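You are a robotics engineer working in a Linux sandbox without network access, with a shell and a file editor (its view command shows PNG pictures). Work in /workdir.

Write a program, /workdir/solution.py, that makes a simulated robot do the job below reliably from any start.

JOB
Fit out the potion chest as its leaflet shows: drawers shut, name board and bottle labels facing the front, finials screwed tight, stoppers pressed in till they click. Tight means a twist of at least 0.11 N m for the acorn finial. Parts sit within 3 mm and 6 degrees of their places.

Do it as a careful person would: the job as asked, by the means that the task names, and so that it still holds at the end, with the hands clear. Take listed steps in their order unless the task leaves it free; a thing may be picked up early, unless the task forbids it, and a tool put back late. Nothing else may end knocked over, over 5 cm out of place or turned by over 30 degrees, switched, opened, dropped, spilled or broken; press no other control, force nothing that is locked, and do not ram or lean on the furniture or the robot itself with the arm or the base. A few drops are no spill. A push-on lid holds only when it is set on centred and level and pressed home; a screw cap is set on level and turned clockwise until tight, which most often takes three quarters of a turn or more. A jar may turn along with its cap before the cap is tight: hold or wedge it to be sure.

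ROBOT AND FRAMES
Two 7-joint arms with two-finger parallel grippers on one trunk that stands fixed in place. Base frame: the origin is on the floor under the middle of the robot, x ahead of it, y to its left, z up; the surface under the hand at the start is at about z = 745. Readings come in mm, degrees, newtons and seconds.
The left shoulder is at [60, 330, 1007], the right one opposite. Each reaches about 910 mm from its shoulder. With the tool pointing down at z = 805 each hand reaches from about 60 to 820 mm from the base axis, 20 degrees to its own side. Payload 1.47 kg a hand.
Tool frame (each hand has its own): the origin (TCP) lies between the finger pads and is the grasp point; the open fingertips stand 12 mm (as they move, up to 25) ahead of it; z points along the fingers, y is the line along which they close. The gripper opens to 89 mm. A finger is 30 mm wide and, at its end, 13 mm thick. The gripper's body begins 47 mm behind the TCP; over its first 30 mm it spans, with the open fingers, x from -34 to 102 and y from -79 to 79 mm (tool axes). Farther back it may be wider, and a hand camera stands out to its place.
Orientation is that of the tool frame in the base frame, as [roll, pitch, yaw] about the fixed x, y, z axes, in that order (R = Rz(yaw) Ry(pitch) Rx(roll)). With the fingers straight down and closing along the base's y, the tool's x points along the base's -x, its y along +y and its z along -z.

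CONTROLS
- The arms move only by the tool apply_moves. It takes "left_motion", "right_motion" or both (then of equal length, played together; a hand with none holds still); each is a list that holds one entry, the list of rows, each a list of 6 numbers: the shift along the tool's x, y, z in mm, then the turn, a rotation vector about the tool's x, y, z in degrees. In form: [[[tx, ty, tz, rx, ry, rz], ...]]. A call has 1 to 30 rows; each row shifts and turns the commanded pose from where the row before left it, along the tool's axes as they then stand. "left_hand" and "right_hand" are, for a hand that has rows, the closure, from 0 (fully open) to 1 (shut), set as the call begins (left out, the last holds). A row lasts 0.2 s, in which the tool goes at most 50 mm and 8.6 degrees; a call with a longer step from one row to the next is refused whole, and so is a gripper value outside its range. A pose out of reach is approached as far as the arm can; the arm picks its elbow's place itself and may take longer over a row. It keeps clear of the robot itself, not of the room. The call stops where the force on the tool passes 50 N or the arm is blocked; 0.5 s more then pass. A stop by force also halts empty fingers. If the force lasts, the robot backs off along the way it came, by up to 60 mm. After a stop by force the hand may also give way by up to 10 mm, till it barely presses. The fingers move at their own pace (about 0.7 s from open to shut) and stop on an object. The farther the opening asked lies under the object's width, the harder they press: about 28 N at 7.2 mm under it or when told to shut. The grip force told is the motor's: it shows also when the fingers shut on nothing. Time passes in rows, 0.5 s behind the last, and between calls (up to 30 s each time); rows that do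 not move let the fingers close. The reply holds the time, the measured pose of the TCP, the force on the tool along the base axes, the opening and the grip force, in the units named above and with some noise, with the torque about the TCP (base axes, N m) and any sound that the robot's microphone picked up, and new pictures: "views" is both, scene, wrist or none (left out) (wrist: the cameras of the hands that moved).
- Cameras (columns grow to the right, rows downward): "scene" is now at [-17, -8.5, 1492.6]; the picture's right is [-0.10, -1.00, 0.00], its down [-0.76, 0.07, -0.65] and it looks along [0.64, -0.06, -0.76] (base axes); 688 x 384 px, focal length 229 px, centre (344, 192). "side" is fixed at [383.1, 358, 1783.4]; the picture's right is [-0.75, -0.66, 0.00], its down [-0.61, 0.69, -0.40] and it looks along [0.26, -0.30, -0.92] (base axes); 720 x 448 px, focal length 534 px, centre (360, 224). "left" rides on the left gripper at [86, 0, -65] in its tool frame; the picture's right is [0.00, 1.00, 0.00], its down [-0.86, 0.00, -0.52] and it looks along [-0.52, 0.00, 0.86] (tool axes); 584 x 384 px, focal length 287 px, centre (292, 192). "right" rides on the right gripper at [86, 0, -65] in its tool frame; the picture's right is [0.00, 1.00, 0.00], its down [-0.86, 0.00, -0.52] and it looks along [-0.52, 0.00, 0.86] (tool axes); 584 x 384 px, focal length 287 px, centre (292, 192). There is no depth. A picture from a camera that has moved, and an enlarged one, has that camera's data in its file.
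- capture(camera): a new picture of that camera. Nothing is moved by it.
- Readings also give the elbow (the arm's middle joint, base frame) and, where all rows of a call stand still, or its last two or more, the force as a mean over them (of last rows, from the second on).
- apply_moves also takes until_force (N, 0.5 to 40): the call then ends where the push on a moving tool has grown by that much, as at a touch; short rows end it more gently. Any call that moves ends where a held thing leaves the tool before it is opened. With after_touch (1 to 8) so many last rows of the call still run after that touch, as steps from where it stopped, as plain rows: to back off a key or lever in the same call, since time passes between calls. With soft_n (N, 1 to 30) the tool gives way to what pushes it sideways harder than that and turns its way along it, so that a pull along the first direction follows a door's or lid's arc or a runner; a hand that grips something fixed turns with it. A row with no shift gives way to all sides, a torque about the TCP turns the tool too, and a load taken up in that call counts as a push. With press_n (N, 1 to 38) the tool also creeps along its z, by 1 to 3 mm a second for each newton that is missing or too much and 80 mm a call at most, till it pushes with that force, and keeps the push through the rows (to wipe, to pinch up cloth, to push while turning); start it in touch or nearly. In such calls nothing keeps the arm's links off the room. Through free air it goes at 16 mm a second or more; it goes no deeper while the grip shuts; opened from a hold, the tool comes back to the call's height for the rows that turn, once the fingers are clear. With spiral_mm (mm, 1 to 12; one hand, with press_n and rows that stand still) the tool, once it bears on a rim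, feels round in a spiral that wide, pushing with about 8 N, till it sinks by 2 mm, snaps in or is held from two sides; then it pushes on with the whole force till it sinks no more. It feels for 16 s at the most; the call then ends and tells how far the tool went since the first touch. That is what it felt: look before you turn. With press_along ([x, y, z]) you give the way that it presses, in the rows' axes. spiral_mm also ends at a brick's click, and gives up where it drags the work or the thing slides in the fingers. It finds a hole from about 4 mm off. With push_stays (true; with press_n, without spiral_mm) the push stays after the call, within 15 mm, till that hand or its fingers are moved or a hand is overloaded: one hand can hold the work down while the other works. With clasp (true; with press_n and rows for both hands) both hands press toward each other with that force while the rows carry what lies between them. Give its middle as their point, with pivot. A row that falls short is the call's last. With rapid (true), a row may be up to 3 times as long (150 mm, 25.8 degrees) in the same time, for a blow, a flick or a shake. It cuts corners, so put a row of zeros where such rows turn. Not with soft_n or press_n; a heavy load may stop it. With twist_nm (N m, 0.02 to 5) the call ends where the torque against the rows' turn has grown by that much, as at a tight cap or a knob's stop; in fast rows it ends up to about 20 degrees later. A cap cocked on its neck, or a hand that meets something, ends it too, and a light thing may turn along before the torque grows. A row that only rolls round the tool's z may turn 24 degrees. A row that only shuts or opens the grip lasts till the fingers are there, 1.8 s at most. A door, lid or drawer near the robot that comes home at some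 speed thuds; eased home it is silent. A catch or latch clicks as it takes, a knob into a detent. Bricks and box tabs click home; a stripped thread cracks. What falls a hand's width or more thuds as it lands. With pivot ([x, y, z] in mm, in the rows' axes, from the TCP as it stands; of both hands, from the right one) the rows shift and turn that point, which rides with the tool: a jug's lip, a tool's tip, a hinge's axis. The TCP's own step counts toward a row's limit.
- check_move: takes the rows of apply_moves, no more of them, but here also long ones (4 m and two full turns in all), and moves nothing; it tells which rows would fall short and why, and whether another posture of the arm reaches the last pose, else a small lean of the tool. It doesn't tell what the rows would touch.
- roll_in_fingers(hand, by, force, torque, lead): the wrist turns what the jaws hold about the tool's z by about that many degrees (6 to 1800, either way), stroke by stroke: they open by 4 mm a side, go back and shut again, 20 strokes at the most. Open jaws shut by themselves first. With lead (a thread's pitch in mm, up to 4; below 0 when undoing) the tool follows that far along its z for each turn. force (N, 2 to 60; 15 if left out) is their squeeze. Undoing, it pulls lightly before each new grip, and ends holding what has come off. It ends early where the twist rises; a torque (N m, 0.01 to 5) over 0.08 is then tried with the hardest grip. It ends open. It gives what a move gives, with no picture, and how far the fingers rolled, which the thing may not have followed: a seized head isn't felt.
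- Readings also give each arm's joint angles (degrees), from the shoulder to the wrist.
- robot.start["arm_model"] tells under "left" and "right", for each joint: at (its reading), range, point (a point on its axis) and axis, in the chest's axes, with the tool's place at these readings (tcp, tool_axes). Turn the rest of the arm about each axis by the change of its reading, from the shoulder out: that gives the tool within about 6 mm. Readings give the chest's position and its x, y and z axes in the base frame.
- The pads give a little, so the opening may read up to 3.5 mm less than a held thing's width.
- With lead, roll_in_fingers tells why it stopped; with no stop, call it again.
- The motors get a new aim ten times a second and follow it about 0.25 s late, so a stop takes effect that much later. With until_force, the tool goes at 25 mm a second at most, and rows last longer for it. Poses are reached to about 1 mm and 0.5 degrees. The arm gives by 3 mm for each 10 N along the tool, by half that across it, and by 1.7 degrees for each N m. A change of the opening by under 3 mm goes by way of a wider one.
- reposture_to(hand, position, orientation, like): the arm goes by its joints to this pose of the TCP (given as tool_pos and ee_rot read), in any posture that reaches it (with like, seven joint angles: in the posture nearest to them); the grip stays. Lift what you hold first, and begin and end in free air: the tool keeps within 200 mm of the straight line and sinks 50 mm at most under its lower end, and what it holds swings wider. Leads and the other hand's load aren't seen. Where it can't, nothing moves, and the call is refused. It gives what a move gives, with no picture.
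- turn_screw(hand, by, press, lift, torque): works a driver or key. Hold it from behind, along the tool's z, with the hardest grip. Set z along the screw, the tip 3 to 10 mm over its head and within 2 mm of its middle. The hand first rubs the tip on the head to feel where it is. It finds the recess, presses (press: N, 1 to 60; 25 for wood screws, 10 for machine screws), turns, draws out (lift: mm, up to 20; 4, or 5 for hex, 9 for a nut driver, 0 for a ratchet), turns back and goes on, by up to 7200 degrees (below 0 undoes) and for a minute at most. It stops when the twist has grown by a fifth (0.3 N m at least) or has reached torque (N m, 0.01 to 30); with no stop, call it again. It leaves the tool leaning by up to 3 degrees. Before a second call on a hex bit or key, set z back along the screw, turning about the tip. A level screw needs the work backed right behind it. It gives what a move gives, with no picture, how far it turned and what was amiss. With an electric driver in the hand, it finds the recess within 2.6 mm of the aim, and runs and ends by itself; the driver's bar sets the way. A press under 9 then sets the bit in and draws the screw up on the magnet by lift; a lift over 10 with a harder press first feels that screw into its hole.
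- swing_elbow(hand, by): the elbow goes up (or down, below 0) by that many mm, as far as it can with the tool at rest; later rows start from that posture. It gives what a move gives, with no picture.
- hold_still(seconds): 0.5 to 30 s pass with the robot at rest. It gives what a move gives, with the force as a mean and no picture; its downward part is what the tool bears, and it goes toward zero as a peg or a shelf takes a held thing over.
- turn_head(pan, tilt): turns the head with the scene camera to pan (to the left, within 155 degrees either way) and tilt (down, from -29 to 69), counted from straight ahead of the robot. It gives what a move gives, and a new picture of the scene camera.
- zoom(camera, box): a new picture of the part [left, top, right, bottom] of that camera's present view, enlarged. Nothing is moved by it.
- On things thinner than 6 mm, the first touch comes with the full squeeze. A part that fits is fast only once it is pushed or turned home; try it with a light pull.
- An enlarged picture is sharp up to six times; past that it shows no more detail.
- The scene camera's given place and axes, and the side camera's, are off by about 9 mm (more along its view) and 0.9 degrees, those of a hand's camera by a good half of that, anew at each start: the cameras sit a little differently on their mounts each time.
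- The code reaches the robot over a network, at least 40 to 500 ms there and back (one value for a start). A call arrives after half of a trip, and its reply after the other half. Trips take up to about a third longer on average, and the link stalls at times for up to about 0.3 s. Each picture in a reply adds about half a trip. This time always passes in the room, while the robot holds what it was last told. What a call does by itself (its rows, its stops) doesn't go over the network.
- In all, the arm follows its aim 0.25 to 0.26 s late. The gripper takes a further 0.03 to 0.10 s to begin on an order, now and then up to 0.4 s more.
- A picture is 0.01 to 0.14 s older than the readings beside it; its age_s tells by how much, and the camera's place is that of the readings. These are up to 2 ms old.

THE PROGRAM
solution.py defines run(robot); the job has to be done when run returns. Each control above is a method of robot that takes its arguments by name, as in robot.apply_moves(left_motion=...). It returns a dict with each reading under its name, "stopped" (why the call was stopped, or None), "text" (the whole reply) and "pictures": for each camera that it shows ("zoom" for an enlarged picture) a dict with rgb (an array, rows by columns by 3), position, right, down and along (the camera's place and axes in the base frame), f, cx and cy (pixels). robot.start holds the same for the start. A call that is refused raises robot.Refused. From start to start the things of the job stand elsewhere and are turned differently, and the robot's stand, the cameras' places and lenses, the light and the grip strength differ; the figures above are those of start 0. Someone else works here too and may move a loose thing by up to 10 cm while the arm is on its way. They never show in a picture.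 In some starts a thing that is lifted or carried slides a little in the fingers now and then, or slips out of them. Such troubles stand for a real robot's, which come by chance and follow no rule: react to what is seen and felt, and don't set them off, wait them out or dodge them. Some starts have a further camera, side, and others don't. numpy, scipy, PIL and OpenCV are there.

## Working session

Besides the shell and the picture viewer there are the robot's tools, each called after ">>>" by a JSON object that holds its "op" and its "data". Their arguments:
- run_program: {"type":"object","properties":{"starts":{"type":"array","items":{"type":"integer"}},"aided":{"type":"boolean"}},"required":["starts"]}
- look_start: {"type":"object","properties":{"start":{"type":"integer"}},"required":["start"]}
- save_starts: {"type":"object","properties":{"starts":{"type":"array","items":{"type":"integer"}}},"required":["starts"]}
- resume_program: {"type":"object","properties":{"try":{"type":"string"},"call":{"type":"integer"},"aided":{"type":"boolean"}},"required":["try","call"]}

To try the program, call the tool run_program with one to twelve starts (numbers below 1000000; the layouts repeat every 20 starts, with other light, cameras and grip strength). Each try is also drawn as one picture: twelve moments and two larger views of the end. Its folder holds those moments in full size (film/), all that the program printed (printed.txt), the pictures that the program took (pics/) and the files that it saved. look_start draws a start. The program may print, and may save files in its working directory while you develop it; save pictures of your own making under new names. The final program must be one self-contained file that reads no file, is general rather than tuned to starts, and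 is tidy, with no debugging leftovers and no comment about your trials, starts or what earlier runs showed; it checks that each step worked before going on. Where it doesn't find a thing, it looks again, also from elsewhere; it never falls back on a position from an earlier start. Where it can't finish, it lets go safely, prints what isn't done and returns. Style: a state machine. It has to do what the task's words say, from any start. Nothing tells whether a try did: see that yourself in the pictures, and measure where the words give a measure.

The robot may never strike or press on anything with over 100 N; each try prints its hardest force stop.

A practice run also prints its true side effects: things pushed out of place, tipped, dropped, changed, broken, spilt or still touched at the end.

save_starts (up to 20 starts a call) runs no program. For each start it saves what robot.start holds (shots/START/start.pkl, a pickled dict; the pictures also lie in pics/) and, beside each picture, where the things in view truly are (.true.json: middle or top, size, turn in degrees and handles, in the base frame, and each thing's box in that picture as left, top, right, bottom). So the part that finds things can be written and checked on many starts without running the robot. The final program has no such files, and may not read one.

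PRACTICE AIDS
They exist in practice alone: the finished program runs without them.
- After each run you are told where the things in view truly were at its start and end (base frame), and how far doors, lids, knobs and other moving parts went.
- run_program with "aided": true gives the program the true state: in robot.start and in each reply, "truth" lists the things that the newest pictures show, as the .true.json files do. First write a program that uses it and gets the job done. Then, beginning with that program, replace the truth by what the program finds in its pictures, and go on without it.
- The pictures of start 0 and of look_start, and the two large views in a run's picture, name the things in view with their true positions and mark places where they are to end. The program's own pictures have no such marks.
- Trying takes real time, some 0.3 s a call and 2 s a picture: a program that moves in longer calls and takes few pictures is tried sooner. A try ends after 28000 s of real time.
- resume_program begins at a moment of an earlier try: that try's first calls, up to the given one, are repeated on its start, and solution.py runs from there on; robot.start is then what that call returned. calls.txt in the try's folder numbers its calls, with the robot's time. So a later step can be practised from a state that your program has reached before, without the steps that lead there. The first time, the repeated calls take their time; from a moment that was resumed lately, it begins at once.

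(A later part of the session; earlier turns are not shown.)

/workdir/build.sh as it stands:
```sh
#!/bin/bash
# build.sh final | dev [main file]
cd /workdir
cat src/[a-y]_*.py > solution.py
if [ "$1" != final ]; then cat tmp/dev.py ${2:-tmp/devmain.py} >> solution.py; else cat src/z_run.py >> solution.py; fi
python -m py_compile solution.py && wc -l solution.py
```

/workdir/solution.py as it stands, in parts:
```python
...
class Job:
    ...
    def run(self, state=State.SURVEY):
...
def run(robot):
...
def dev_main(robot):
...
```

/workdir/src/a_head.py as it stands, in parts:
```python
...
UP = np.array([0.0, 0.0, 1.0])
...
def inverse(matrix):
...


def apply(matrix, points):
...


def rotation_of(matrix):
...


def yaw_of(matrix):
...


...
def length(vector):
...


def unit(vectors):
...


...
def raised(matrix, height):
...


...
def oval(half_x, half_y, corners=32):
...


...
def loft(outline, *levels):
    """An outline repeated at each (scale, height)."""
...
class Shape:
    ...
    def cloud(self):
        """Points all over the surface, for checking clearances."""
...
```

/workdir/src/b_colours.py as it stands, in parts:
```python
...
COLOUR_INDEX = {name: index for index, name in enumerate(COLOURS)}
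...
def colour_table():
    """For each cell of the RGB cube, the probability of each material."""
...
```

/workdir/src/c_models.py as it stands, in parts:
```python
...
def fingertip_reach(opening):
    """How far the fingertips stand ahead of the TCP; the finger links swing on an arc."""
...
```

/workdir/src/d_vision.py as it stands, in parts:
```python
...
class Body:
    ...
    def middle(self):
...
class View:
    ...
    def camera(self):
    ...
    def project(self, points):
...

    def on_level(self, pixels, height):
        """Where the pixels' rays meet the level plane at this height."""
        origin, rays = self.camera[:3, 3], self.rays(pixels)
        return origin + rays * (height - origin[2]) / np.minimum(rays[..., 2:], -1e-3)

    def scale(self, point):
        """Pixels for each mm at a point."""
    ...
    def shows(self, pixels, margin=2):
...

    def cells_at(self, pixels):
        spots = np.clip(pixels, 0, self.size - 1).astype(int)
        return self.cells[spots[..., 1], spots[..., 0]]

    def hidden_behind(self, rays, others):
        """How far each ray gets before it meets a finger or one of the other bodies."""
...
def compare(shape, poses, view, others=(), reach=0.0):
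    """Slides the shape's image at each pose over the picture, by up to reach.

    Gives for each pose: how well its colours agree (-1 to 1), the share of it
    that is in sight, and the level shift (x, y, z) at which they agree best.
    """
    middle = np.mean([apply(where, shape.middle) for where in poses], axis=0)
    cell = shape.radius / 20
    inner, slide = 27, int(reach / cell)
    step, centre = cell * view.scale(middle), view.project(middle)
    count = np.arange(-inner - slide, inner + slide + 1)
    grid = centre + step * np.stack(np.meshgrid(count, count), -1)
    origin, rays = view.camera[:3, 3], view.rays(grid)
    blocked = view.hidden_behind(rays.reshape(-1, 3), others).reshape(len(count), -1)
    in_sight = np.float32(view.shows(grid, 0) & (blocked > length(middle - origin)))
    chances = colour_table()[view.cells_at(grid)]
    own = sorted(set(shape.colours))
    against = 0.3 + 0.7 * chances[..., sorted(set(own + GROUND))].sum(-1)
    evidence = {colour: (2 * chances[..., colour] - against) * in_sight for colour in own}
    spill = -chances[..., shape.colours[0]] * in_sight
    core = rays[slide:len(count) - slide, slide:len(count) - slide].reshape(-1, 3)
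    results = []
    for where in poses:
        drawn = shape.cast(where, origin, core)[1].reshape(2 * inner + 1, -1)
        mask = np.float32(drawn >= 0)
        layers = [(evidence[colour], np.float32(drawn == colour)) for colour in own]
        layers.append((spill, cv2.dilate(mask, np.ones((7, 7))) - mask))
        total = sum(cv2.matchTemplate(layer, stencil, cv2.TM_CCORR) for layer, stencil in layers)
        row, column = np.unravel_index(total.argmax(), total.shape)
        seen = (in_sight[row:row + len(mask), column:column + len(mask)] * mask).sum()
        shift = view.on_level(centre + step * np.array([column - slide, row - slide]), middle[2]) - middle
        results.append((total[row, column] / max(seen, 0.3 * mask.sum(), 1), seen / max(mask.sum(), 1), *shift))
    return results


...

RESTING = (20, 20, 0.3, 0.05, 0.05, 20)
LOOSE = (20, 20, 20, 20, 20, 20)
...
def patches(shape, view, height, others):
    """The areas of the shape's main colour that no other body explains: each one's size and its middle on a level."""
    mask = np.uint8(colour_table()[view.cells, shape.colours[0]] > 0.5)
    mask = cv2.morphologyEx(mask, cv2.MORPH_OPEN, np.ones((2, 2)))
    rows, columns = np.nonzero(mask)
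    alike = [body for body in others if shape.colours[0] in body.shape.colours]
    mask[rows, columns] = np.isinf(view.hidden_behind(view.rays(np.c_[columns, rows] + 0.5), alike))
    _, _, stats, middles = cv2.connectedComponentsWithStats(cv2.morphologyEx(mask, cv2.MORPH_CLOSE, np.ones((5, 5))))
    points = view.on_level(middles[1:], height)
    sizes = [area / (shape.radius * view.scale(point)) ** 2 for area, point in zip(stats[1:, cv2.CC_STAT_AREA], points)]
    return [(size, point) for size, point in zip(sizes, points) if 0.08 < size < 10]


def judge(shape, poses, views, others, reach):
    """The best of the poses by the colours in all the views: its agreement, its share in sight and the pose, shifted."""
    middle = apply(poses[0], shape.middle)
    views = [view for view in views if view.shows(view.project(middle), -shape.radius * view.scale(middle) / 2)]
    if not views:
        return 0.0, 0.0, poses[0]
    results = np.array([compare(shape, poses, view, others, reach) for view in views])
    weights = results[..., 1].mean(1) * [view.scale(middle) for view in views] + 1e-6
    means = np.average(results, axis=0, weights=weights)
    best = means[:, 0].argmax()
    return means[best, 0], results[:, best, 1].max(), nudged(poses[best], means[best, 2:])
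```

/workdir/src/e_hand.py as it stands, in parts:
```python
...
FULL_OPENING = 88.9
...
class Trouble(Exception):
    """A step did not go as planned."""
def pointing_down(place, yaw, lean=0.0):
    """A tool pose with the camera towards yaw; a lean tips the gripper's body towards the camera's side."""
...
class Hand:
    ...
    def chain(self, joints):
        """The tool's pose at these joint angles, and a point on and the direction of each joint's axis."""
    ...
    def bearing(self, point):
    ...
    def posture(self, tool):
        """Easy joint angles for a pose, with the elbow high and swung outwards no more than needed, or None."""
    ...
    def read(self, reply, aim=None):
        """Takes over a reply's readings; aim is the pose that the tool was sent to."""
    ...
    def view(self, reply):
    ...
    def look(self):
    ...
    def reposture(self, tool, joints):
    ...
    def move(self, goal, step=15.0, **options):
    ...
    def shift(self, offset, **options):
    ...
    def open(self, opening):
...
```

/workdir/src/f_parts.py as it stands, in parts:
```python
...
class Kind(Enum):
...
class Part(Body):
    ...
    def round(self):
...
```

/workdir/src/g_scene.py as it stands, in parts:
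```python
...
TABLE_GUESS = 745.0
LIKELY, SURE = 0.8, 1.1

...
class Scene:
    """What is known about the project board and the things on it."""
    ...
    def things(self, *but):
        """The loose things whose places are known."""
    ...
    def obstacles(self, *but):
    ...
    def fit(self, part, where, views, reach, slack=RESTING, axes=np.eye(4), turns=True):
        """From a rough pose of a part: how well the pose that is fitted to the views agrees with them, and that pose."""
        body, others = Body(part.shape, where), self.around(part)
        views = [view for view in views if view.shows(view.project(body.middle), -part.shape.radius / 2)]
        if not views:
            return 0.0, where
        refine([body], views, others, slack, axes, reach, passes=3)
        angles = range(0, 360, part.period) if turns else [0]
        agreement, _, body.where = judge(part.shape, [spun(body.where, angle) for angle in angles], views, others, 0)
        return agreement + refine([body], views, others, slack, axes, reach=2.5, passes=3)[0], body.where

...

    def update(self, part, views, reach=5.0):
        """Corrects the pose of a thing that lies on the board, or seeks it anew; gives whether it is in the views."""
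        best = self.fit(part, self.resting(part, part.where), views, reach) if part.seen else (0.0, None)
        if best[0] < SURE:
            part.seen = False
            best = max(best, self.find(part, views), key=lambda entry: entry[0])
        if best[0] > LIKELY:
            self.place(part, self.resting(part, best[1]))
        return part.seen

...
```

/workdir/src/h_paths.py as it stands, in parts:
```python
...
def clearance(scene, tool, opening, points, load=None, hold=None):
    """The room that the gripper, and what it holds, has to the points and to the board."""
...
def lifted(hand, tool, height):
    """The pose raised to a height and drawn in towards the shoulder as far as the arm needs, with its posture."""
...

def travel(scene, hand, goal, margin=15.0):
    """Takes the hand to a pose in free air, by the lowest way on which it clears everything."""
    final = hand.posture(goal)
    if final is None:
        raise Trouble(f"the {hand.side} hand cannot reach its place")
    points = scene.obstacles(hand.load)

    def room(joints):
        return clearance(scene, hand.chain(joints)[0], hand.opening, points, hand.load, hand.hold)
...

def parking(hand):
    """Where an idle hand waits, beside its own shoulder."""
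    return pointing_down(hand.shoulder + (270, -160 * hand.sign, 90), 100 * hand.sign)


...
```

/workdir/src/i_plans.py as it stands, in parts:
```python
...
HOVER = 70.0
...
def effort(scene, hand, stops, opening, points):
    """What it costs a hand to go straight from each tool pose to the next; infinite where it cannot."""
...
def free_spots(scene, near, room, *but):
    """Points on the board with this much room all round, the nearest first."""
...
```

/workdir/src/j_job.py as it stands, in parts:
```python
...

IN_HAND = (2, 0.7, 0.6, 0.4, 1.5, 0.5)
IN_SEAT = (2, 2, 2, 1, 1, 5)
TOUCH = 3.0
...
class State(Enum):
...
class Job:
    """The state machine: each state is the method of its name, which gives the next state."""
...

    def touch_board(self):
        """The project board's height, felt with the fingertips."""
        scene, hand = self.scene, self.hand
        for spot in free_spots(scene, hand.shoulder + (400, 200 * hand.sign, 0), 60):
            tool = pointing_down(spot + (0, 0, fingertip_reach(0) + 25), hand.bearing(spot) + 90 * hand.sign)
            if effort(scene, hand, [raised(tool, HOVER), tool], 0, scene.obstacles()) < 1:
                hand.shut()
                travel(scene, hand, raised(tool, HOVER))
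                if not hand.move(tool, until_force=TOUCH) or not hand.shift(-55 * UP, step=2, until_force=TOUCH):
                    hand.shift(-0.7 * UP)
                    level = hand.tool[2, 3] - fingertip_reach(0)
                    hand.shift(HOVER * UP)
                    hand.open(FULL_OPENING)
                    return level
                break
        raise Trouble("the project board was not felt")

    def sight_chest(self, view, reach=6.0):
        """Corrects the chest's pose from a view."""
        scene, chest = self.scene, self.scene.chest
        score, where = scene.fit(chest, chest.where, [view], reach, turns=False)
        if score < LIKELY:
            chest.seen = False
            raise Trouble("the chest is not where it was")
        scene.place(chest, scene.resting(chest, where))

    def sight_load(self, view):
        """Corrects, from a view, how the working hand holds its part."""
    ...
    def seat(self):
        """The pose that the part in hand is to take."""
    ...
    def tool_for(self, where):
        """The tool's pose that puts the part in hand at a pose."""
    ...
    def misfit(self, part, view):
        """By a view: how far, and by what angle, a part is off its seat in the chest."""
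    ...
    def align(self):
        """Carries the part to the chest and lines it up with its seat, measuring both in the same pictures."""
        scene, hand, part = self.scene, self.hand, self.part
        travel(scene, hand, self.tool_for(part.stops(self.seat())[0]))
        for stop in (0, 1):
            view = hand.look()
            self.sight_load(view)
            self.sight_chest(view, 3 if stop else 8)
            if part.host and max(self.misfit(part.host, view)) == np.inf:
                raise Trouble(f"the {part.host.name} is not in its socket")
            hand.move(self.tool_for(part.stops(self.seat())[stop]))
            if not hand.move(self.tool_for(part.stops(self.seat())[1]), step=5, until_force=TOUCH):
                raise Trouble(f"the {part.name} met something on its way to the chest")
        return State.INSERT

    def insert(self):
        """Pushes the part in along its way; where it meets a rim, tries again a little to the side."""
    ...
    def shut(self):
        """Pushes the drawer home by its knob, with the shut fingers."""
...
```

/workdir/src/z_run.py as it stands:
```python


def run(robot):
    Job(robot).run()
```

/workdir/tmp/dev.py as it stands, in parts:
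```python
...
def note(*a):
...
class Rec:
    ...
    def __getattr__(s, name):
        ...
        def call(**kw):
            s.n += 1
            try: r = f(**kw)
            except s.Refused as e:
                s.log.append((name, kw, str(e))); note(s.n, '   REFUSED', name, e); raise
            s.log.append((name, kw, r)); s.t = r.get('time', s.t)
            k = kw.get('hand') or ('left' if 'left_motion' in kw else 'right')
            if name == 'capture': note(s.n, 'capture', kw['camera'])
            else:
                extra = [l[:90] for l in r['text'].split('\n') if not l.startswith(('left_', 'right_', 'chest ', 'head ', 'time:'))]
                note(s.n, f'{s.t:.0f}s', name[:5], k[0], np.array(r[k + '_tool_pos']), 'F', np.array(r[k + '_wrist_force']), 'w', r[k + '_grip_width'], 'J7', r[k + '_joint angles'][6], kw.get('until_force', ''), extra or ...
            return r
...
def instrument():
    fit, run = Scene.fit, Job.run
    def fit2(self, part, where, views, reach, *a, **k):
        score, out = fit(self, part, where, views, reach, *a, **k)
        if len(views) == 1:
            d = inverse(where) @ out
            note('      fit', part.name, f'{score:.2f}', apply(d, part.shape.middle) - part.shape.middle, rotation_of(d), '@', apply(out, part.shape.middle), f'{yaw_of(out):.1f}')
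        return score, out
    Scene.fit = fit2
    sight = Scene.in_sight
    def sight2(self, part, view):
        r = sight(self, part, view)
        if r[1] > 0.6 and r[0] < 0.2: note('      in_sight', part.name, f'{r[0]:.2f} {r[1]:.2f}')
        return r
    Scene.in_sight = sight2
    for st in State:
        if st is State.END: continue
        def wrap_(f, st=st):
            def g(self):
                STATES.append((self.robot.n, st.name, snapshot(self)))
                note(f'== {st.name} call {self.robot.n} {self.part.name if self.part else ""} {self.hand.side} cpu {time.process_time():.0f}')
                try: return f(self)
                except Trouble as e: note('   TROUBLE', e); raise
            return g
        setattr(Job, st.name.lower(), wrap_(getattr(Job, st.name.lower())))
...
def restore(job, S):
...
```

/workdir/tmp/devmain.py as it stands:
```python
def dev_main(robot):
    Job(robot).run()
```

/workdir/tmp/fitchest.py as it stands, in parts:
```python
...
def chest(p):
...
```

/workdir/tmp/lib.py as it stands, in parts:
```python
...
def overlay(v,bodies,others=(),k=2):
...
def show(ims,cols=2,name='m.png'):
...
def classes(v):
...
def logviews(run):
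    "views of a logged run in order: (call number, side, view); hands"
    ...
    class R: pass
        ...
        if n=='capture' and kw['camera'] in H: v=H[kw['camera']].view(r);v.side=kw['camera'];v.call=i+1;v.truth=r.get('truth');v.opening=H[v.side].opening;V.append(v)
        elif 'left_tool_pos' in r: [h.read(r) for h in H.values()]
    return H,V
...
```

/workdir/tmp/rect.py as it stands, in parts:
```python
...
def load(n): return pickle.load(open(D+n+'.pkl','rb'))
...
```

```bash
cd /workdir; python - <<'E'
p='src/d_vision.py';s=open(p).read()
s=s.replace('''    def on_level(self, pixels, height):
        """Where the pixels' rays meet the level plane at this height."""
        origin, rays = self.camera[:3, 3], self.rays(pixels)
''','''    def on_level(self, rays, height):
        """Where rays from the camera meet the level plane at this height."""
        origin = self.camera[:3, 3]
''')
s=s.replace('''    def cells_at(self, pixels):''','''    def takes_in(self, shape, where):
        """Whether some of a shape at a pose is within the picture."""
        return self.shows(self.project(apply(where, shape.cloud[::5]))).mean() > 0.05

    def cells_at(self, pixels):''')
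s=s.replace('''    step, centre = cell * view.scale(middle), view.project(middle)
    count = np.arange(-inner - slide, inner + slide + 1)
    grid = centre + step * np.stack(np.meshgrid(count, count), -1)
    origin, rays = view.camera[:3, 3], view.rays(grid)
''','''    origin, count = view.camera[:3, 3], np.arange(-inner - slide, inner + slide + 1)
    right = unit(np.cross(view.camera[:3, 1], middle - origin))
    screen = middle + cell * np.stack(np.meshgrid(count, count), -1) @ [right, np.cross(unit(middle - origin), right)]
    grid, rays = view.project(screen), unit(screen - origin)
''')
s=s.replace("shift = view.on_level(centre + step * np.array([column - slide, row - slide]), middle[2]) - middle","shift = view.on_level(rays[row + inner, column + inner], middle[2]) - middle if slide else np.zeros(3)")
s=s.replace("points = view.on_level(middles[1:], height)","points = view.on_level(view.rays(middles[1:]), height)")
s=s.replace("views = [view for view in views if view.shows(view.project(middle), -shape.radius * view.scale(middle) / 2)]","views = [view for view in views if view.takes_in(shape, poses[0])]")
open(p,'w').write(s)
p='src/g_scene.py';s=open(p).read()
s=s.replace("views = [view for view in views if view.shows(view.project(body.middle), -part.shape.radius / 2)]","views = [view for view in views if view.takes_in(part.shape, where)]")
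open(p,'w').write(s)
p='tmp/dev.py';s=open(p).read()
s=s.replace("'head ', 'time:'))]","'head ', 'time:', 'left joints', 'right joints'))]").replace("l[:90] for l","l.replace('the force on the tool changed by as much as was asked','TOUCH')[:70] for l")
open(p,'w').write(s)
E
cat > tmp/replay.py <<'E'
"replay(run, index or (state,nth)) -> job restored at that state with a robot that replays the log"
from lib import *
exec(compile(open('/workdir/tmp/dev.py').read(),'dev.py','exec'),globals())
LOG=sys.stdout
class Replay:
    Refused=Refused
    def __init__(s,run):
        s.start,s.log=pickle.load(open(glob.glob(f'/workdir/runs/{run}*/log.pkl')[0],'rb'));s.n=0
        s.states=pickle.load(open(glob.glob(f'/workdir/runs/{run}*/states.pkl')[0],'rb'))
    def __getattr__(s,name):
        def call(**kw):
            if s.n>=len(s.log) or s.log[s.n][0]!=name: raise SystemExit(f'diverged at {s.n+1}: {name} {str(kw)[:200]}')
            s.n+=1;r=s.log[s.n-1][2]
            if isinstance(r,str): raise Refused(r)
            return r
        return call
def job_at(run,call,name=None):
    R=Replay(run);job=Job(R);n,st,S=[x for x in R.states if x[0]<=call and name in(None,x[1])][-1];R.n=n
    last=[r for _,_,r in R.log[:n] if not isinstance(r,str) and 'left_tool_pos' in r]
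    for h in job.hands: h.read(last[-1] if last else R.start)
    restore(job,S);return job,State[st]
def view_at(job,call):
    R=job.robot;n,kw,r=R.log[call-1];h=[h for h in job.hands if h.side==kw['camera']][0]
    h.read([r for _,_,r in R.log[:call] if not isinstance(r,str) and 'left_tool_pos' in r][-1]);v=h.view(r);v.truth=r.get('truth');return v
E
cd tmp; cat > t9.py <<'E'
from replay import *
job,st=job_at('012_start2',13);sc=job.scene;h=job.hands[0];pts=sc.obstacles()
print(sc.board.where[:3,3],[(p.name[:5],p.middle.round()) for p in sc.things()],h.joints)
fin=h.posture(parking(h));print(fin)
for z in (848,950,1050,1150):
    a=lifted(h,h.tool,z)[1];print(z,[round(clearance(sc,h.chain(j)[0],89,pts)) for j in np.linspace(a,fin,12)])
print([h.chain(j)[0][:3,3].round() for j in np.linspace(a,fin,12)])
E
python t9.py
```

```text
[399.85 -65.67 754.48] [('chest', array([ 517., -218.,  855.])), ('pink ', array([317.,  90., 773.])), ('cream', array([317.,  -6., 773.])), ('blue ', array([318., 187., 773.])), ('name ', array([538.,  84., 783.])), ('left ', array([431., -37., 771.])), ('right', array([507., -37., 771.])), ('purpl', array([446., 123., 789.])), ('teal ', array([462.,  44., 789.])), ('orang', array([464., 186., 789.])), ('red b', array([397.,  34., 789.])), ('purpl', array([ 264., -117.,  770.])), ('teal ', array([ 264., -237.,  770.])), ('orang', array([ 264., -177.,  770.])), ('red b', array([ 263., -297.,  770.]))] [ 51.2  19.4   4.7 112.6  -2.2  48.1 -88.4]
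[ -30.62  -31.51    0.    124.51   -0.     87.   -130.65]
848 [11, 10, 40, 40, 40, 40, 40, 40, 40, 40, 40, 40]
950 [26, 38, 40, 40, 40, 40, 40, 40, 40, 40, 40, 40]
1050 [40, 40, 40, 40, 40, 40, 40, 40, 40, 40, 40, 40]
1150 [40, 40, 40, 40, 40, 40, 40, 40, 40, 40, 40, 40]
[array([ 360., -106., 1150.]), array([ 404.,  -48., 1153.]), array([ 438.,   15., 1154.]), array([ 461.,   79., 1154.]), array([ 473.,  144., 1152.]), array([ 476.,  208., 1149.]), array([ 468.,  269., 1144.]), array([ 453.,  325., 1138.]), array([ 430.,  376., 1130.]), array([ 401.,  421., 1121.]), array([ 367.,  459., 1110.]), array([ 330.,  490., 1097.])]
```

```bash
cd /workdir; python - <<'E'
p='src/h_paths.py';s=open(p).read()
a=s.index("def travel(");b=s.index("def parking(")
s=s[:a]+'''def travel(scene, hand, goal):
    """Takes the hand to a pose in free air, by the lowest way on which it clears everything."""
    final = hand.posture(goal)
    if final is None:
        raise Trouble(f"the {hand.side} hand cannot reach its place")
    points = scene.obstacles(hand.load)

    def room(tool):
        return clearance(scene, tool, hand.opening, points, hand.load, hand.hold)

    def clear(first, last, margin):
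        """Whether a leg keeps the margin, or above a tight end as much room as that end has."""
        count = int(np.abs((last - first) * (6, 6, 4, 4, 3, 3, 1)).max() / 8) + 2
        tools = (hand.chain(joints)[0] for joints in np.linspace(first, last, count)[1:-1])
        return all(room(tool) >= min(margin, *(least - 3 + 0.1 * length(tool[:2, 3] - place) for least, place in ends))
                   for tool in tools)

    def stairs(tool, height):
        heights = np.linspace(tool[2, 3], height, max(int((height - tool[2, 3] + 95) / 100), 0) + 1)
        return [lifted(hand, tool, step) for step in heights[1:]]

    ends = [(room(tool), tool[:2, 3]) for tool in (hand.chain(hand.joints)[0], goal)]
    for margin, height in product((15, 5), np.arange(min(hand.tool[2, 3], goal[2, 3]), scene.level + 420, 20)):
        stops = stairs(hand.tool, height) + stairs(goal, height)[::-1] + [(goal, final)]
        if any(stop is None for stop in stops):
            continue
        postures = [hand.joints] + [joints for _, joints in stops]
        if all(clear(first, last, margin) for first, last in zip(postures, postures[1:])):
            for tool, joints in stops:
                if abs(joints[0] - hand.joints[0]) > 55:
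                    halfway = (joints + hand.joints) / 2
                    hand.reposture(hand.chain(halfway)[0], halfway)
                hand.reposture(tool, joints)
            return
    raise Trouble(f"there is no clear way for the {hand.side} hand")


'''+s[b:]
open(p,'w').write(s)

p='src/g_scene.py';s=open(p).read()
s=s.replace('''    def update(self, part''','''    def bare(self, point, radius, view):
        """Whether a view shows nothing unknown on the board round a point."""
        ring = point + loft(oval(1, 1), *((share * radius, 0) for share in (0.1, 0.4, 0.7, 1)))
        pixels = view.project(ring)
        in_sight = view.shows(pixels) & np.isinf(view.hidden_behind(view.rays(pixels), self.things()))
        chances = colour_table()[view.cells_at(pixels[in_sight])][:, [COLOUR_INDEX[name] for name in ("board", "wood", "cream")]]
        return (chances.sum(1) < 0.3).sum() < 5

    def update(self, part''')
open(p,'w').write(s)

p='src/j_job.py';s=open(p).read()
a=s.index("    def touch_board(");b=s.index("    def sight_chest")
s=s[:a]+'''    def touch_board(self):
        """The project board's height, felt with the fingertips at a bare spot."""
        scene, hand = self.scene, self.hand
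        hand.shut()
        for spot in free_spots(scene, hand.shoulder + (400, 200 * hand.sign, 0), 60):
            tool = pointing_down(spot + (fingertip_reach(0) + 20) * UP, hand.bearing(spot) + 90 * hand.sign)
            if effort(scene, hand, [raised(tool, HOVER), tool], 0, scene.obstacles()) < 0.5:
                travel(scene, hand, raised(tool, HOVER))
                if not scene.bare(spot, 35, hand.look()):
                    continue
                felt = hand.move(tool, step=5, until_force=TOUCH) and not hand.shift(-45 * UP, step=2, until_force=TOUCH)
                hand.shift(-0.7 * felt * UP)
                level = hand.tool[2, 3] - fingertip_reach(0)
                hand.move(raised(tool, HOVER))
                if felt:
                    hand.open(FULL_OPENING)
                    return level
        raise Trouble("the project board was not felt")

'''+s[b:]
open(p,'w').write(s)
E
./build.sh dev; cd tmp; cat > t9.py <<'E'
from replay import *
job,st=job_at('012_start8',66);sc=job.scene;instrument()
for c in (67,70):
    v=view_at(job,c);job.sight_load(v);job.sight_chest(v,8 if c==67 else 3)
    ims=[overlay(v,[sc.chest,job.part],k=1)] if c==67 else ims+[overlay(v,[sc.chest,job.part],k=1)]
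print([h.eye for h in job.hands],sc.level,sc.board.where[:3,3])
job,st=job_at('012_start8',52);sc=job.scene
for p in sc.things(): print(p.name,p.middle,round(yaw_of(p.where)))
show(ims,2)
E
python t9.py
```

```text
1806 solution.py
      fit pink drawer 1.38 [-0.35  0.3  -0.21] [-0.22 -0.08 -0.06] @ [415.29 -17.88 889.39] -89.3
      fit chest 1.03 [-1.38 -6.4   0.06] [ 0.   -0.   -0.53] @ [516.17 -81.05 869.85] -89.5
      fit pink drawer 1.39 [ 0.19 -0.14 -0.01] [ 0.66  0.04 -0.03] @ [414.96 -15.6  805.55] -89.7
      fit chest 0.60 [-1.34  3.27  0.  ] [0.01 0.   2.42] @ [519.44 -79.68 871.06] -87.1Traceback (most recent call last):
  File "/workdir/tmp/t9.py", line 4, in <module>
    v=view_at(job,c);job.sight_load(v);job.sight_chest(v,8 if c==67 else 3)
                                       ~~~~~~~~~~~~~~~^^^^^^^^^^^^^^^^^^^^^
  File "/workdir/src/j_job.py", line 107, in sight_chest
    raise Trouble("the chest is not where it was")
lib.Trouble: the chest is not where it was
```

View /workdir/tmp/m.png

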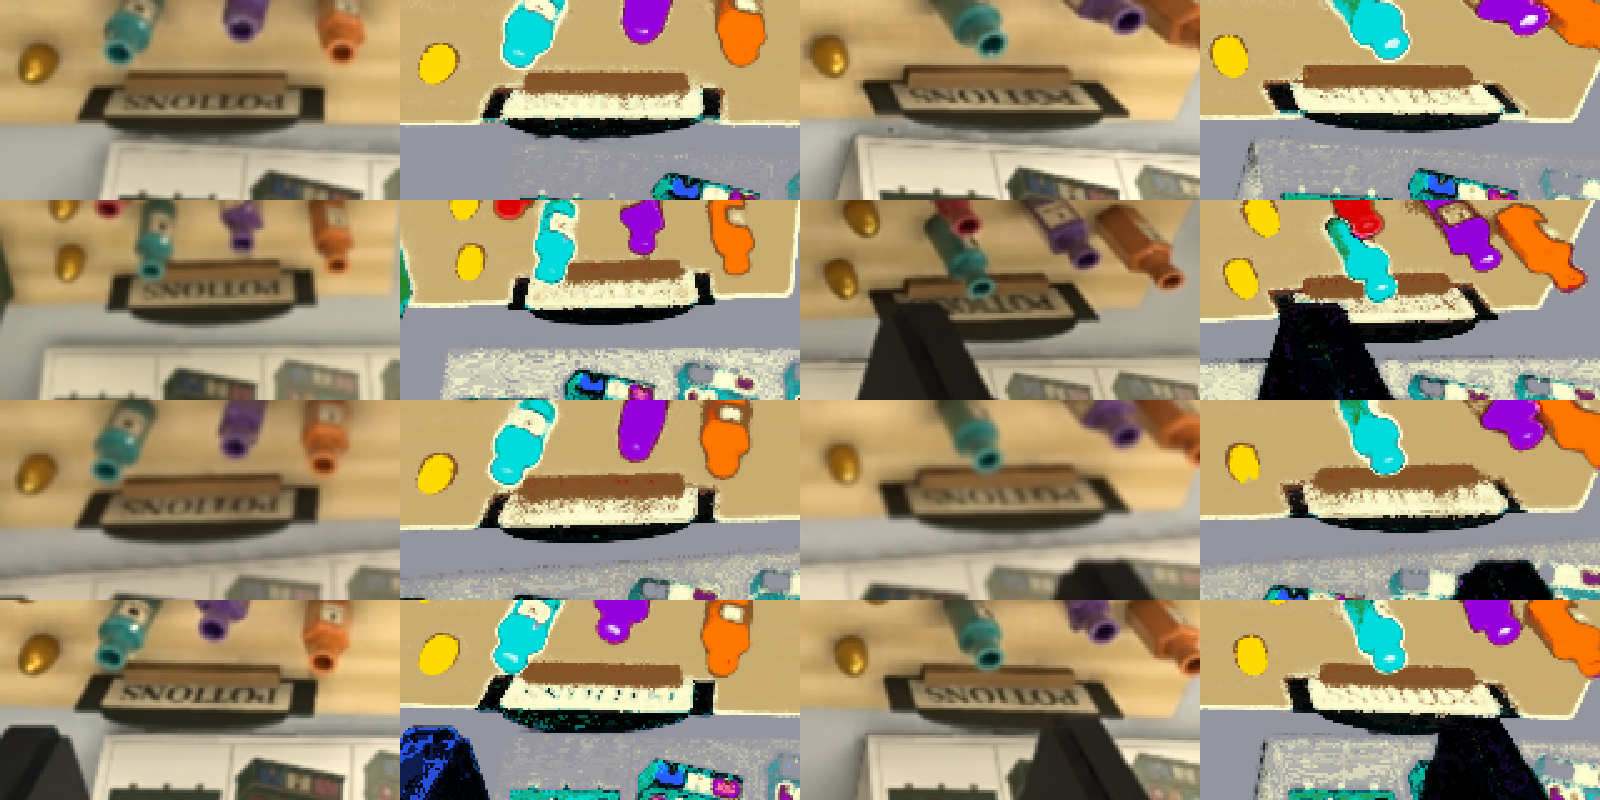

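```bash
cd /workdir; cat > tmp/resume.py <<'E'
"resume.py RUN CALL [STATE]: builds a dev solution.py that goes on from the last state change at or before CALL"
import sys,glob,pickle,base64,zlib,os,numpy as np
d=glob.glob(f'/workdir/runs/{sys.argv[1]}*/')[0];start,log=pickle.load(open(d+'log.pkl','rb'));states=pickle.load(open(d+'states.pkl','rb'))
n,st,S=[x for x in states if x[0]<=int(sys.argv[2]) and (len(sys.argv)<4 or x[1]==sys.argv[3])][-1]
start=dict(start,pictures={k:dict(p,rgb=p['rgb'][::16,::16].copy()) for k,p in start['pictures'].items()});start.pop('truth',None)
last=[{k:v for k,v in r.items() if k not in('pictures','truth')} for _,_,r in log[:n] if not isinstance(r,str) and 'left_tool_pos' in r][-1]
def plain(x):
    if isinstance(x,np.ndarray): return {'__a':x.tolist(),'t':str(x.dtype)}
    if isinstance(x,np.generic): return x.item()
    if isinstance(x,dict): return {k:plain(v) for k,v in x.items()}
    if isinstance(x,(list,tuple)): return [plain(v) for v in x]
    return x
blob=base64.b64encode(zlib.compress(pickle.dumps(plain((start,last,S))))).decode()
open('/workdir/tmp/resmain.py','w').write(f'''def dev_main(robot):
    import base64, zlib
    def back(x):
        if isinstance(x, dict): return np.array(x['__a'], x['t']) if '__a' in x else {{k: back(v) for k, v in x.items()}}
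        return [back(v) for v in x] if isinstance(x, list) else x
    start, last, S = back(pickle.loads(zlib.decompress(base64.b64decode("{blob}"))))
    robot.start = start; robot.n = {n}; robot.log = [('past', {{}}, last)] * {n}
    job = Job(robot)
    for h in job.hands: h.read(last)
    restore(job, S); job.run(State.{st})
''')
os.system('/workdir/build.sh dev tmp/resmain.py');print('resume',os.path.basename(d[:-1]),'call',n,st)
E
cat > tmp/tr.sh <<'E'
#!/bin/bash
# tr.sh RUN from to : trace between call numbers
awk -v a=$2 -v b=${3:-99999} '/^[0-9]/{n=$1} /^==/{n=$4} n>=a && n<=b' /workdir/runs/$1*/trace.txt | sed 's/  */ /g; s/stopped in row \([0-9]*\) ([a-z]* hand): /r\1 /; s/; the commanded.*//' | cut -c1-170
E
chmod +x tmp/tr.sh; ./build.sh dev
```

```text
1806 solution.py
```

>>> {"op": "run_program", "data": {"starts": [8,2], "aided": true}}

```text
start 8: the program ran to its end; ended at 188 s after 70 calls; force stops 0; side effects: chest drawer pink is still touched; picture: runs/013_start8/film.png
truly, at the start (base frame, mm): potion chest middle [520.0, -80.0, 854.0], turned -90.0 degrees; pink chest drawer middle [319.0, 215.0, 773.0], turned -90.0 degrees; cream chest drawer middle [319.0, 120.0, 773.0], turned -90.0 degrees; blue chest drawer middle [319.0, 310.0, 773.0], turned -90.0 degrees; potions name board middle [552.0, 210.0, 783.0], turned -90.0 degrees; purple potion bottle middle [452.0, 240.0, 789.0], turned -65.0 degrees; teal potion bottle middle [477.0, 170.0, 789.0], turned -120.0 degrees; orange potion bottle middle [477.0, 310.0, 789.0], turned -105.0 degrees; red potion bottle middle [406.0, 172.0, 789.0], turned 50.0 degrees; acorn finial middle [447.0, 90.0, 770.0], turned 90.0 degrees; acorn finial middle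 [509.0, 82.0, 770.0], turned 140.0 degrees; cork stopper middle [282.0, 10.0, 770.0], turned 90.0 degrees; cork stopper middle [282.0, -50.0, 770.0], turned 90.0 degrees; cork stopper middle [282.0, -110.0, 770.0], turned 90.0 degrees; cork stopper middle [282.0, -170.0, 770.0], turned 90.0 degrees; chest project board middle [417.0, 60.0, 755.0], turned -90.0 degrees
truly, at the end (base frame, mm): potion chest middle [520.0, -80.0, 854.0], turned -90.0 degrees; pink chest drawer middle [421.0, -14.0, 788.0], turned -90.0 degrees; cream chest drawer middle [319.0, 120.0, 773.0], turned -90.0 degrees; blue chest drawer middle [319.0, 310.0, 773.0], turned -90.0 degrees; potions name board middle [552.0, 210.0, 783.0], turned -90.0 degrees; purple potion bottle middle [452.0, 240.0, 789.0], turned -65.0 degrees; teal potion bottle middle [477.0, 170.0, 789.0], turned -120.0 degrees; orange potion bottle middle [477.0, 310.0, 789.0], turned -105.0 degrees; red potion bottle middle [406.0, 172.0, 789.0], turned 50.0 degrees; acorn finial middle [447.0, 90.0, 770.0], turned 90.0 degrees; acorn finial middle [509.0, 82.0, 770.0], turned 140.0 degrees; cork stopper middle [282.0, 10.0, 770.0], turned 90.0 degrees; cork stopper middle [282.0, -50.0, 770.0], turned 90.0 degrees; cork stopper middle [282.0, -110.0, 770.0], turned 90.0 degrees; cork stopper middle [282.0, -170.0, 770.0], turned 90.0 degrees; chest project board middle [417.0, 60.0, 755.0], turned -90.0 degrees
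align: the chest is not where it was
not done: pink drawer, cream drawer, blue drawer, name board, left finial, right finial, purple bottle, teal bottle, orange bottle, red bottle, purple bottle's stopper, teal bottle's stopper, orange bottle's stopper, red bottle's stopper
real 294 cpu 98 sim 188 calls 70

start 2: the program ran to its end; ended at 234 s after 89 calls; force stops 0; side effects: chest drawer pink is still touched; picture: runs/013_start2/film.png
truly, at the start (base frame, mm): potion chest middle [517.0, -213.0, 854.0], turned 116.0 degrees; pink chest drawer middle [302.0, 90.0, 773.0], turned -90.0 degrees; cream chest drawer middle [302.0, -5.0, 773.0], turned -90.0 degrees; blue chest drawer middle [302.0, 185.0, 773.0], turned -90.0 degrees; potions name board middle [534.0, 86.0, 783.0], turned -90.0 degrees; purple potion bottle middle [442.0, 123.0, 789.0], turned -15.0 degrees; teal potion bottle middle [459.0, 45.0, 789.0], turned -120.0 degrees; orange potion bottle middle [459.0, 185.0, 789.0], turned -105.0 degrees; red potion bottle middle [394.0, 35.0, 789.0], turned -70.0 degrees; acorn finial middle [429.0, -35.0, 770.0], turned 90.0 degrees; acorn finial middle [504.0, -34.0, 770.0], turned 90.0 degrees; cork stopper middle [264.0, -115.0, 770.0], turned 90.0 degrees; cork stopper middle [264.0, -175.0, 770.0], turned 90.0 degrees; cork stopper middle [264.0, -235.0, 770.0], turned 90.0 degrees; cork stopper middle [264.0, -295.0, 770.0], turned 90.0 degrees; chest project board middle [399.0, -65.0, 755.0], turned -90.0 degrees
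truly, at the end (base frame, mm): potion chest middle [511.0, -203.0, 854.0], turned -91.0 degrees; pink chest drawer middle [412.0, -136.0, 789.0], turned -90.0 degrees; cream chest drawer middle [302.0, -5.0, 773.0], turned -90.0 degrees; blue chest drawer middle [302.0, 185.0, 773.0], turned -90.0 degrees; potions name board middle [534.0, 86.0, 783.0], turned -90.0 degrees; purple potion bottle middle [442.0, 124.0, 789.0], turned -15.0 degrees; teal potion bottle middle [459.0, 46.0, 789.0], turned -120.0 degrees; orange potion bottle middle [459.0, 186.0, 789.0], turned -105.0 degrees; red potion bottle middle [394.0, 35.0, 789.0], turned -70.0 degrees; acorn finial middle [429.0, -34.0, 770.0], turned 90.0 degrees; acorn finial middle [504.0, -34.0, 770.0], turned 90.0 degrees; cork stopper middle [264.0, -115.0, 770.0], turned 90.0 degrees; cork stopper middle [264.0, -175.0, 770.0], turned 90.0 degrees; cork stopper middle [264.0, -235.0, 770.0], turned 90.0 degrees; cork stopper middle [264.0, -295.0, 770.0], turned 90.0 degrees; chest project board middle [399.0, -64.0, 755.0], turned -90.0 degrees
align: the chest is not where it was
not done: pink drawer, cream drawer, blue drawer, name board, left finial, right finial, purple bottle, teal bottle, orange bottle, red bottle, purple bottle's stopper, teal bottle's stopper, orange bottle's stopper, red bottle's stopper
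real 373 cpu 97 sim 234 calls 89
```

```bash
cd /workdir/tmp; ./tr.sh 013_start8 50 | grep -v "@ .*xx" | tail -32; ./tr.sh 013_start2 50 | grep "fit\|==" | tail -22; cat > t9.py <<'E'
from replay import *
ims=[]
for run in('013_start8','013_start2'):
    job,st=job_at(run,999,'ALIGN');sc=job.scene;R=job.robot
    for c in [i+1 for i,l in enumerate(R.log) if l[0]=='capture'][-2:]:
        v=view_at(job,c);job.sight_load(v)
        try: job.sight_chest(v,8)
        except Trouble: sc.chest.seen=True
        ims+=[overlay(v,[sc.chest,job.part],k=1),classes(v)]
    print([(h.eye.mount[:3,3],rotation_of(h.eye.mount),h.eye.lens) for h in job.hands],sc.level,sc.board.where[:3,3])
show([ims[i] for i in(0,2,3,4,6,7)],3)
E
python t9.py
```

```text
54 136s repos l [403.5 207.1 895.1] F [-1.4 -0.2 -0.1] w 88.8 J7 147.7 
55 capture left
== CHOOSE call 55 left cpu 91
== APPROACH call 55 pink drawer left cpu 96
56 167s apply l [403.6 207.2 895.1] F [0. 0.7 0.3] w 79.9 J7 147.6 
57 170s repos l [294. 214.6 859.5] F [-0.2 0.1 -0.7] w 79.9 J7 62.2 
58 capture left
 fit pink drawer 1.48 [0.55 0.46 0.12] [ 0.01 0. -0. ] @ [318.68 213.73 773.07] -90.1
== GRASP call 58 pink drawer left cpu 97
59 171s apply l [293.6 213.2 859.4] F [ 0.9 0.2 -0.6] w 79.9 J7 62.5 
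60 174s apply l [293.7 213.8 789.3] F [-0.5 0.6 -0.3] w 79.9 J7 74.5 3.0 
61 capture left
 fit pink drawer 1.35 [ 0.09 -0.08 0.6 ] [0.02 0.01 0.03] @ [318.6 213.64 773.55] -90.1
62 175s apply l [294. 213.7 790.5] F [-0.7 -0.1 0.5] w 79.9 J7 74.1 
63 177s apply l [294.2 213.8 790.4] F [-0.2 -0.2 0.2] w 56.5 J7 74.2 
== LIFT call 63 pink drawer left cpu 97
64 181s apply l [295.1 213.9 860. ] F [-0.1 -0.3 -0.2] w 56.5 J7 62.5 12 
65 capture left
 fit pink drawer 1.42 [0.95 0.66 0.12] [ 0.55 -0.03 0.02] @ [320.16 212.79 843.28] -90.0
== ALIGN call 65 pink drawer left cpu 97
66 183s repos l [387.7 -15.9 890.7] F [-0.2 -0.2 0.4] w 56.5 J7 62.9 
67 capture left
 fit pink drawer 1.35 [-0.14 0.11 -0.16] [-0.06 -0.07 -0.03] @ [412.69 -16.94 873.57] -90.0
 fit chest 0.95 [-0.96 0.83 0.24] [-0.02 -0. -0.08] @ [519.84 -81.37 854.77] -90.2
68 184s apply l [388.9 -13.8 890.8] F [0.4 0.1 0.1] w 56.5 J7 62.8 
69 188s apply l [394.9 -13.7 805.3] F [ 0.9 -0.3 -1. ] w 56.5 J7 67.3 3.0 
70 capture left
 fit pink drawer 1.37 [ 0.17 -0.14 0.16] [0.18 0.01 0.1 ] @ [419.76 -14.87 788.33] -89.9
 fit chest 0.65 [-1.29 4.36 -0.01] [0. 0. 1.05] @ [524.2 -80.09 854.77] -89.1
 TROUBLE the chest is not where it was
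== RECOVER call 70 pink drawer left cpu 98
== FINISH call 70 pink drawer left cpu 98
== CHOOSE call 54 left cpu 76
== APPROACH call 54 chest left cpu 88
 fit chest 1.36 [-0.39 -1.43 0.19] [-0.01 -0.01 0.51] @ [ 517.03 -212.32 854.47] 115.7
== GRASP call 60 chest right cpu 89
 fit chest 1.57 [-0.27 0. 0.55] [-0. -0.02 -0.09] @ [ 517.15 -212.57 854.83] 115.6
== DRAG call 64 chest right cpu 89
 fit chest 1.43 [-0.48 -0.6 0.23] [-0.02 -0. -0.01] @ [ 510.09 -202.12 854.42] -90.5
== CHOOSE call 69 chest right cpu 89
== APPROACH call 69 pink drawer right cpu 95
 fit pink drawer 1.58 [0.35 1.37 0.46] [0. 0. 0.11] @ [301.21 91.05 773.17] -89.8
== GRASP call 73 pink drawer right cpu 96
 fit pink drawer 1.58 [-0.05 0.65 1.3 ] [0. 0. 0.04] @ [301.86 91.09 774.02] -89.7
== LIFT call 81 pink drawer right cpu 96
 fit pink drawer 1.53 [-0.05 0.33 0.77] [-0.28 0.15 0.03] @ [303.39 90.54 844.49] -89.7
== ALIGN call 83 pink drawer right cpu 96
 fit pink drawer 1.49 [-0.59 -0.37 -0.07] [-0.04 -0.06 0.09] @ [ 403.85 -135. 873.76] -90.6
 fit chest 0.93 [-0.87 2.73 0.02] [-0. 0. 0.58] @ [ 512.83 -201.28 854.23] -89.9
 fit pink drawer 1.45 [ 0.67 -0.28 -0.4 ] [ 1.04 0.09 -0.09] @ [ 412.27 -135.11 789.43] -90.0
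 fit chest 0.63 [-0.38 0.87 -0.03] [ 0.01 0. -0.65] @ [ 513.71 -200.9 854.18] -90.6
== RECOVER call 89 pink drawer right cpu 97
== FINISH call 89 pink drawer right cpu 97
[(array([  0.28,  -3.44, -10.47]), array([-0.46,  0.09,  0.19]), np.float64(0.9986248801772308)), (array([0.39, 2.3 , 5.11]), array([ 0.48, -0.4 , -0.54]), np.float64(0.9978023674670813))] 753.9289032364433 [415.82  59.41 753.93]
[(array([-1.73, -7.16, -9.57]), array([0.23, 0.31, 0.02]), np.float64(0.9987594457658479)), (array([ 5.47, -1.53,  0.66]), array([-0.01, -0.06, -0.62]), np.float64(1.000214892956517))] 753.6885136385832 [398.01 -63.42 753.69]
```

View /workdir/tmp/m.png

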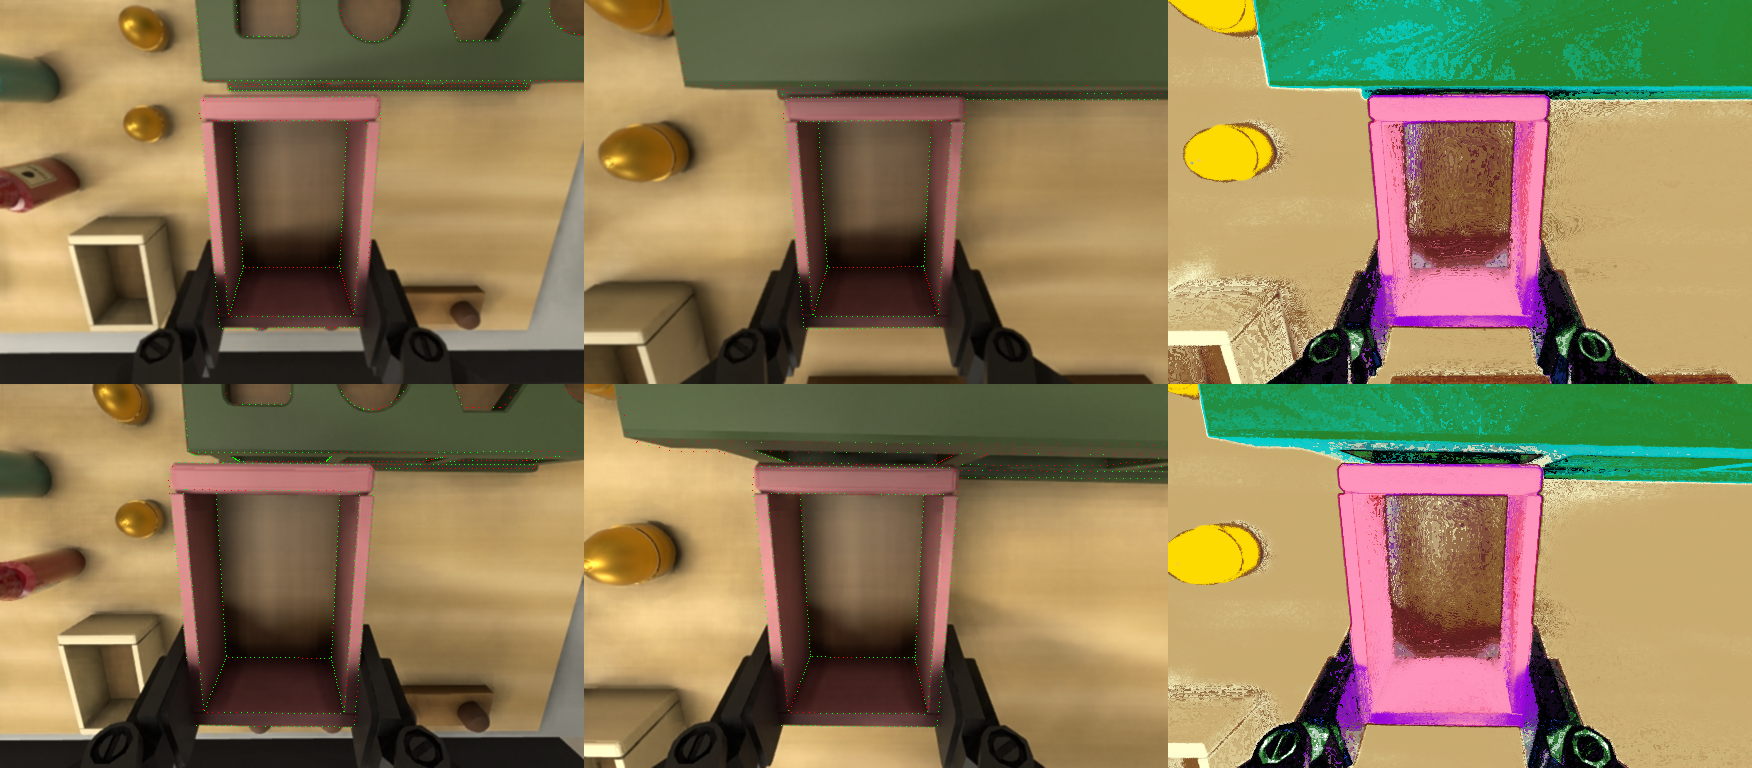

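```bash
cd /workdir; python - <<'E'
p='src/d_vision.py';s=open(p).read()
s=s.replace("RESTING = (20, 20, 0.3, 0.05, 0.05, 20)","RESTING = (20, 20, 0.03, 0.02, 0.02, 20)")
open(p,'w').write(s)
p='src/j_job.py';s=open(p).read()
s=s.replace("IN_HAND = (2, 0.7, 0.6, 0.4, 1.5, 0.5)","IN_HAND = (2, 0.7, 0.03, 0.1, 0.3, 0.3)")
a=s.index("        for stop in (0, 1):");b=s.index("        return State.INSERT")
s=s[:a]+'''        for stop in (0, 1):
            view = hand.look()
            self.sight_load(view)
            if stop == 0 or part.kind is not Kind.DRAWER:
                self.sight_chest(view, 3 if stop else 8)
            if part.host and max(self.misfit(part.host, view)) == np.inf:
                raise Trouble(f"the {part.host.name} is not in its socket")
            if stop == 0:
                hand.move(self.tool_for(part.stops(self.seat())[0]))
                if not hand.move(self.tool_for(part.stops(self.seat())[1]), step=5, until_force=TOUCH):
                    raise Trouble(f"the {part.name} met something on its way to the chest")
'''+s[b:]
open(p,'w').write(s)
p='src/g_scene.py';s=open(p).read()
s=s.replace("LIKELY, SURE = 0.8, 1.1","LIKELY, SURE = 0.7, 1.1")
open(p,'w').write(s)
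p='tmp/dev.py';s=open(p).read()
s=s.replace("    sight = Scene.in_sight\n",'''    sl = Job.sight_load
    def sl2(self, view):
        sc, W = fit(self.scene, self.part, self.part.where, [view], 5, (5, 2, 5, 3, 8, 3), self.hand.tool, turns=False)
        d = inverse(self.hand.tool) @ W; s = self.part.shape
        note('      loose', f'{sc:.2f}', apply(d, s.middle) - apply(self.hand.hold, s.middle), rotation_of(d @ inverse(self.hand.hold)))
        sl(self, view)
    Job.sight_load = sl2
    sight = Scene.in_sight
''')
open(p,'w').write(s)
E
python tmp/resume.py 013_start8 55 CHOOSE
```

```text
1823 solution.py
resume 013_start8 call 55 CHOOSE
```

>>> {"op": "resume_program", "data": {"try": "013_start8", "call": 55, "aided": true}}

```text
start 8: the program ran to its end; ended at 216 s after 48 calls; force stops 0; side effects: none; picture: runs/014_start8/film.png
truly, at the start (base frame, mm): potion chest middle [520.0, -80.0, 854.0], turned -90.0 degrees; pink chest drawer middle [319.0, 215.0, 773.0], turned -90.0 degrees; cream chest drawer middle [319.0, 120.0, 773.0], turned -90.0 degrees; blue chest drawer middle [319.0, 310.0, 773.0], turned -90.0 degrees; potions name board middle [552.0, 210.0, 783.0], turned -90.0 degrees; purple potion bottle middle [452.0, 240.0, 789.0], turned -65.0 degrees; teal potion bottle middle [477.0, 170.0, 789.0], turned -120.0 degrees; orange potion bottle middle [477.0, 310.0, 789.0], turned -105.0 degrees; red potion bottle middle [406.0, 172.0, 789.0], turned 50.0 degrees; acorn finial middle [447.0, 90.0, 770.0], turned 90.0 degrees; acorn finial middle [509.0, 82.0, 770.0], turned 140.0 degrees; cork stopper middle [282.0, 10.0, 770.0], turned 90.0 degrees; cork stopper middle [282.0, -50.0, 770.0], turned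 90.0 degrees; cork stopper middle [282.0, -110.0, 770.0], turned 90.0 degrees; cork stopper middle [282.0, -170.0, 770.0], turned 90.0 degrees; chest project board middle [417.0, 60.0, 755.0], turned -90.0 degrees
truly, at the end (base frame, mm): potion chest middle [521.0, -80.0, 854.0], turned -90.0 degrees; pink chest drawer middle [513.0, -14.0, 789.0], turned -90.0 degrees; cream chest drawer middle [319.0, 120.0, 773.0], turned -90.0 degrees; blue chest drawer middle [319.0, 310.0, 773.0], turned -90.0 degrees; potions name board middle [552.0, 210.0, 783.0], turned -90.0 degrees; purple potion bottle middle [452.0, 240.0, 789.0], turned -65.0 degrees; teal potion bottle middle [477.0, 170.0, 789.0], turned -120.0 degrees; orange potion bottle middle [477.0, 310.0, 789.0], turned -105.0 degrees; red potion bottle middle [406.0, 172.0, 789.0], turned 50.0 degrees; acorn finial middle [447.0, 90.0, 770.0], turned 90.0 degrees; acorn finial middle [509.0, 82.0, 770.0], turned 140.0 degrees; cork stopper middle [282.0, 10.0, 770.0], turned 90.0 degrees; cork stopper middle [282.0, -50.0, 770.0], turned 90.0 degrees; cork stopper middle [282.0, -110.0, 770.0], turned 90.0 degrees; cork stopper middle [282.0, -170.0, 770.0], turned 90.0 degrees; chest project board middle [417.0, 60.0, 755.0], turned -90.0 degrees
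check: the pink drawer is not in its place
not done: pink drawer, cream drawer, blue drawer, name board, left finial, right finial, purple bottle, teal bottle, orange bottle, red bottle, purple bottle's stopper, teal bottle's stopper, orange bottle's stopper, red bottle's stopper
real 149 cpu 13 sim 216 calls 103
```

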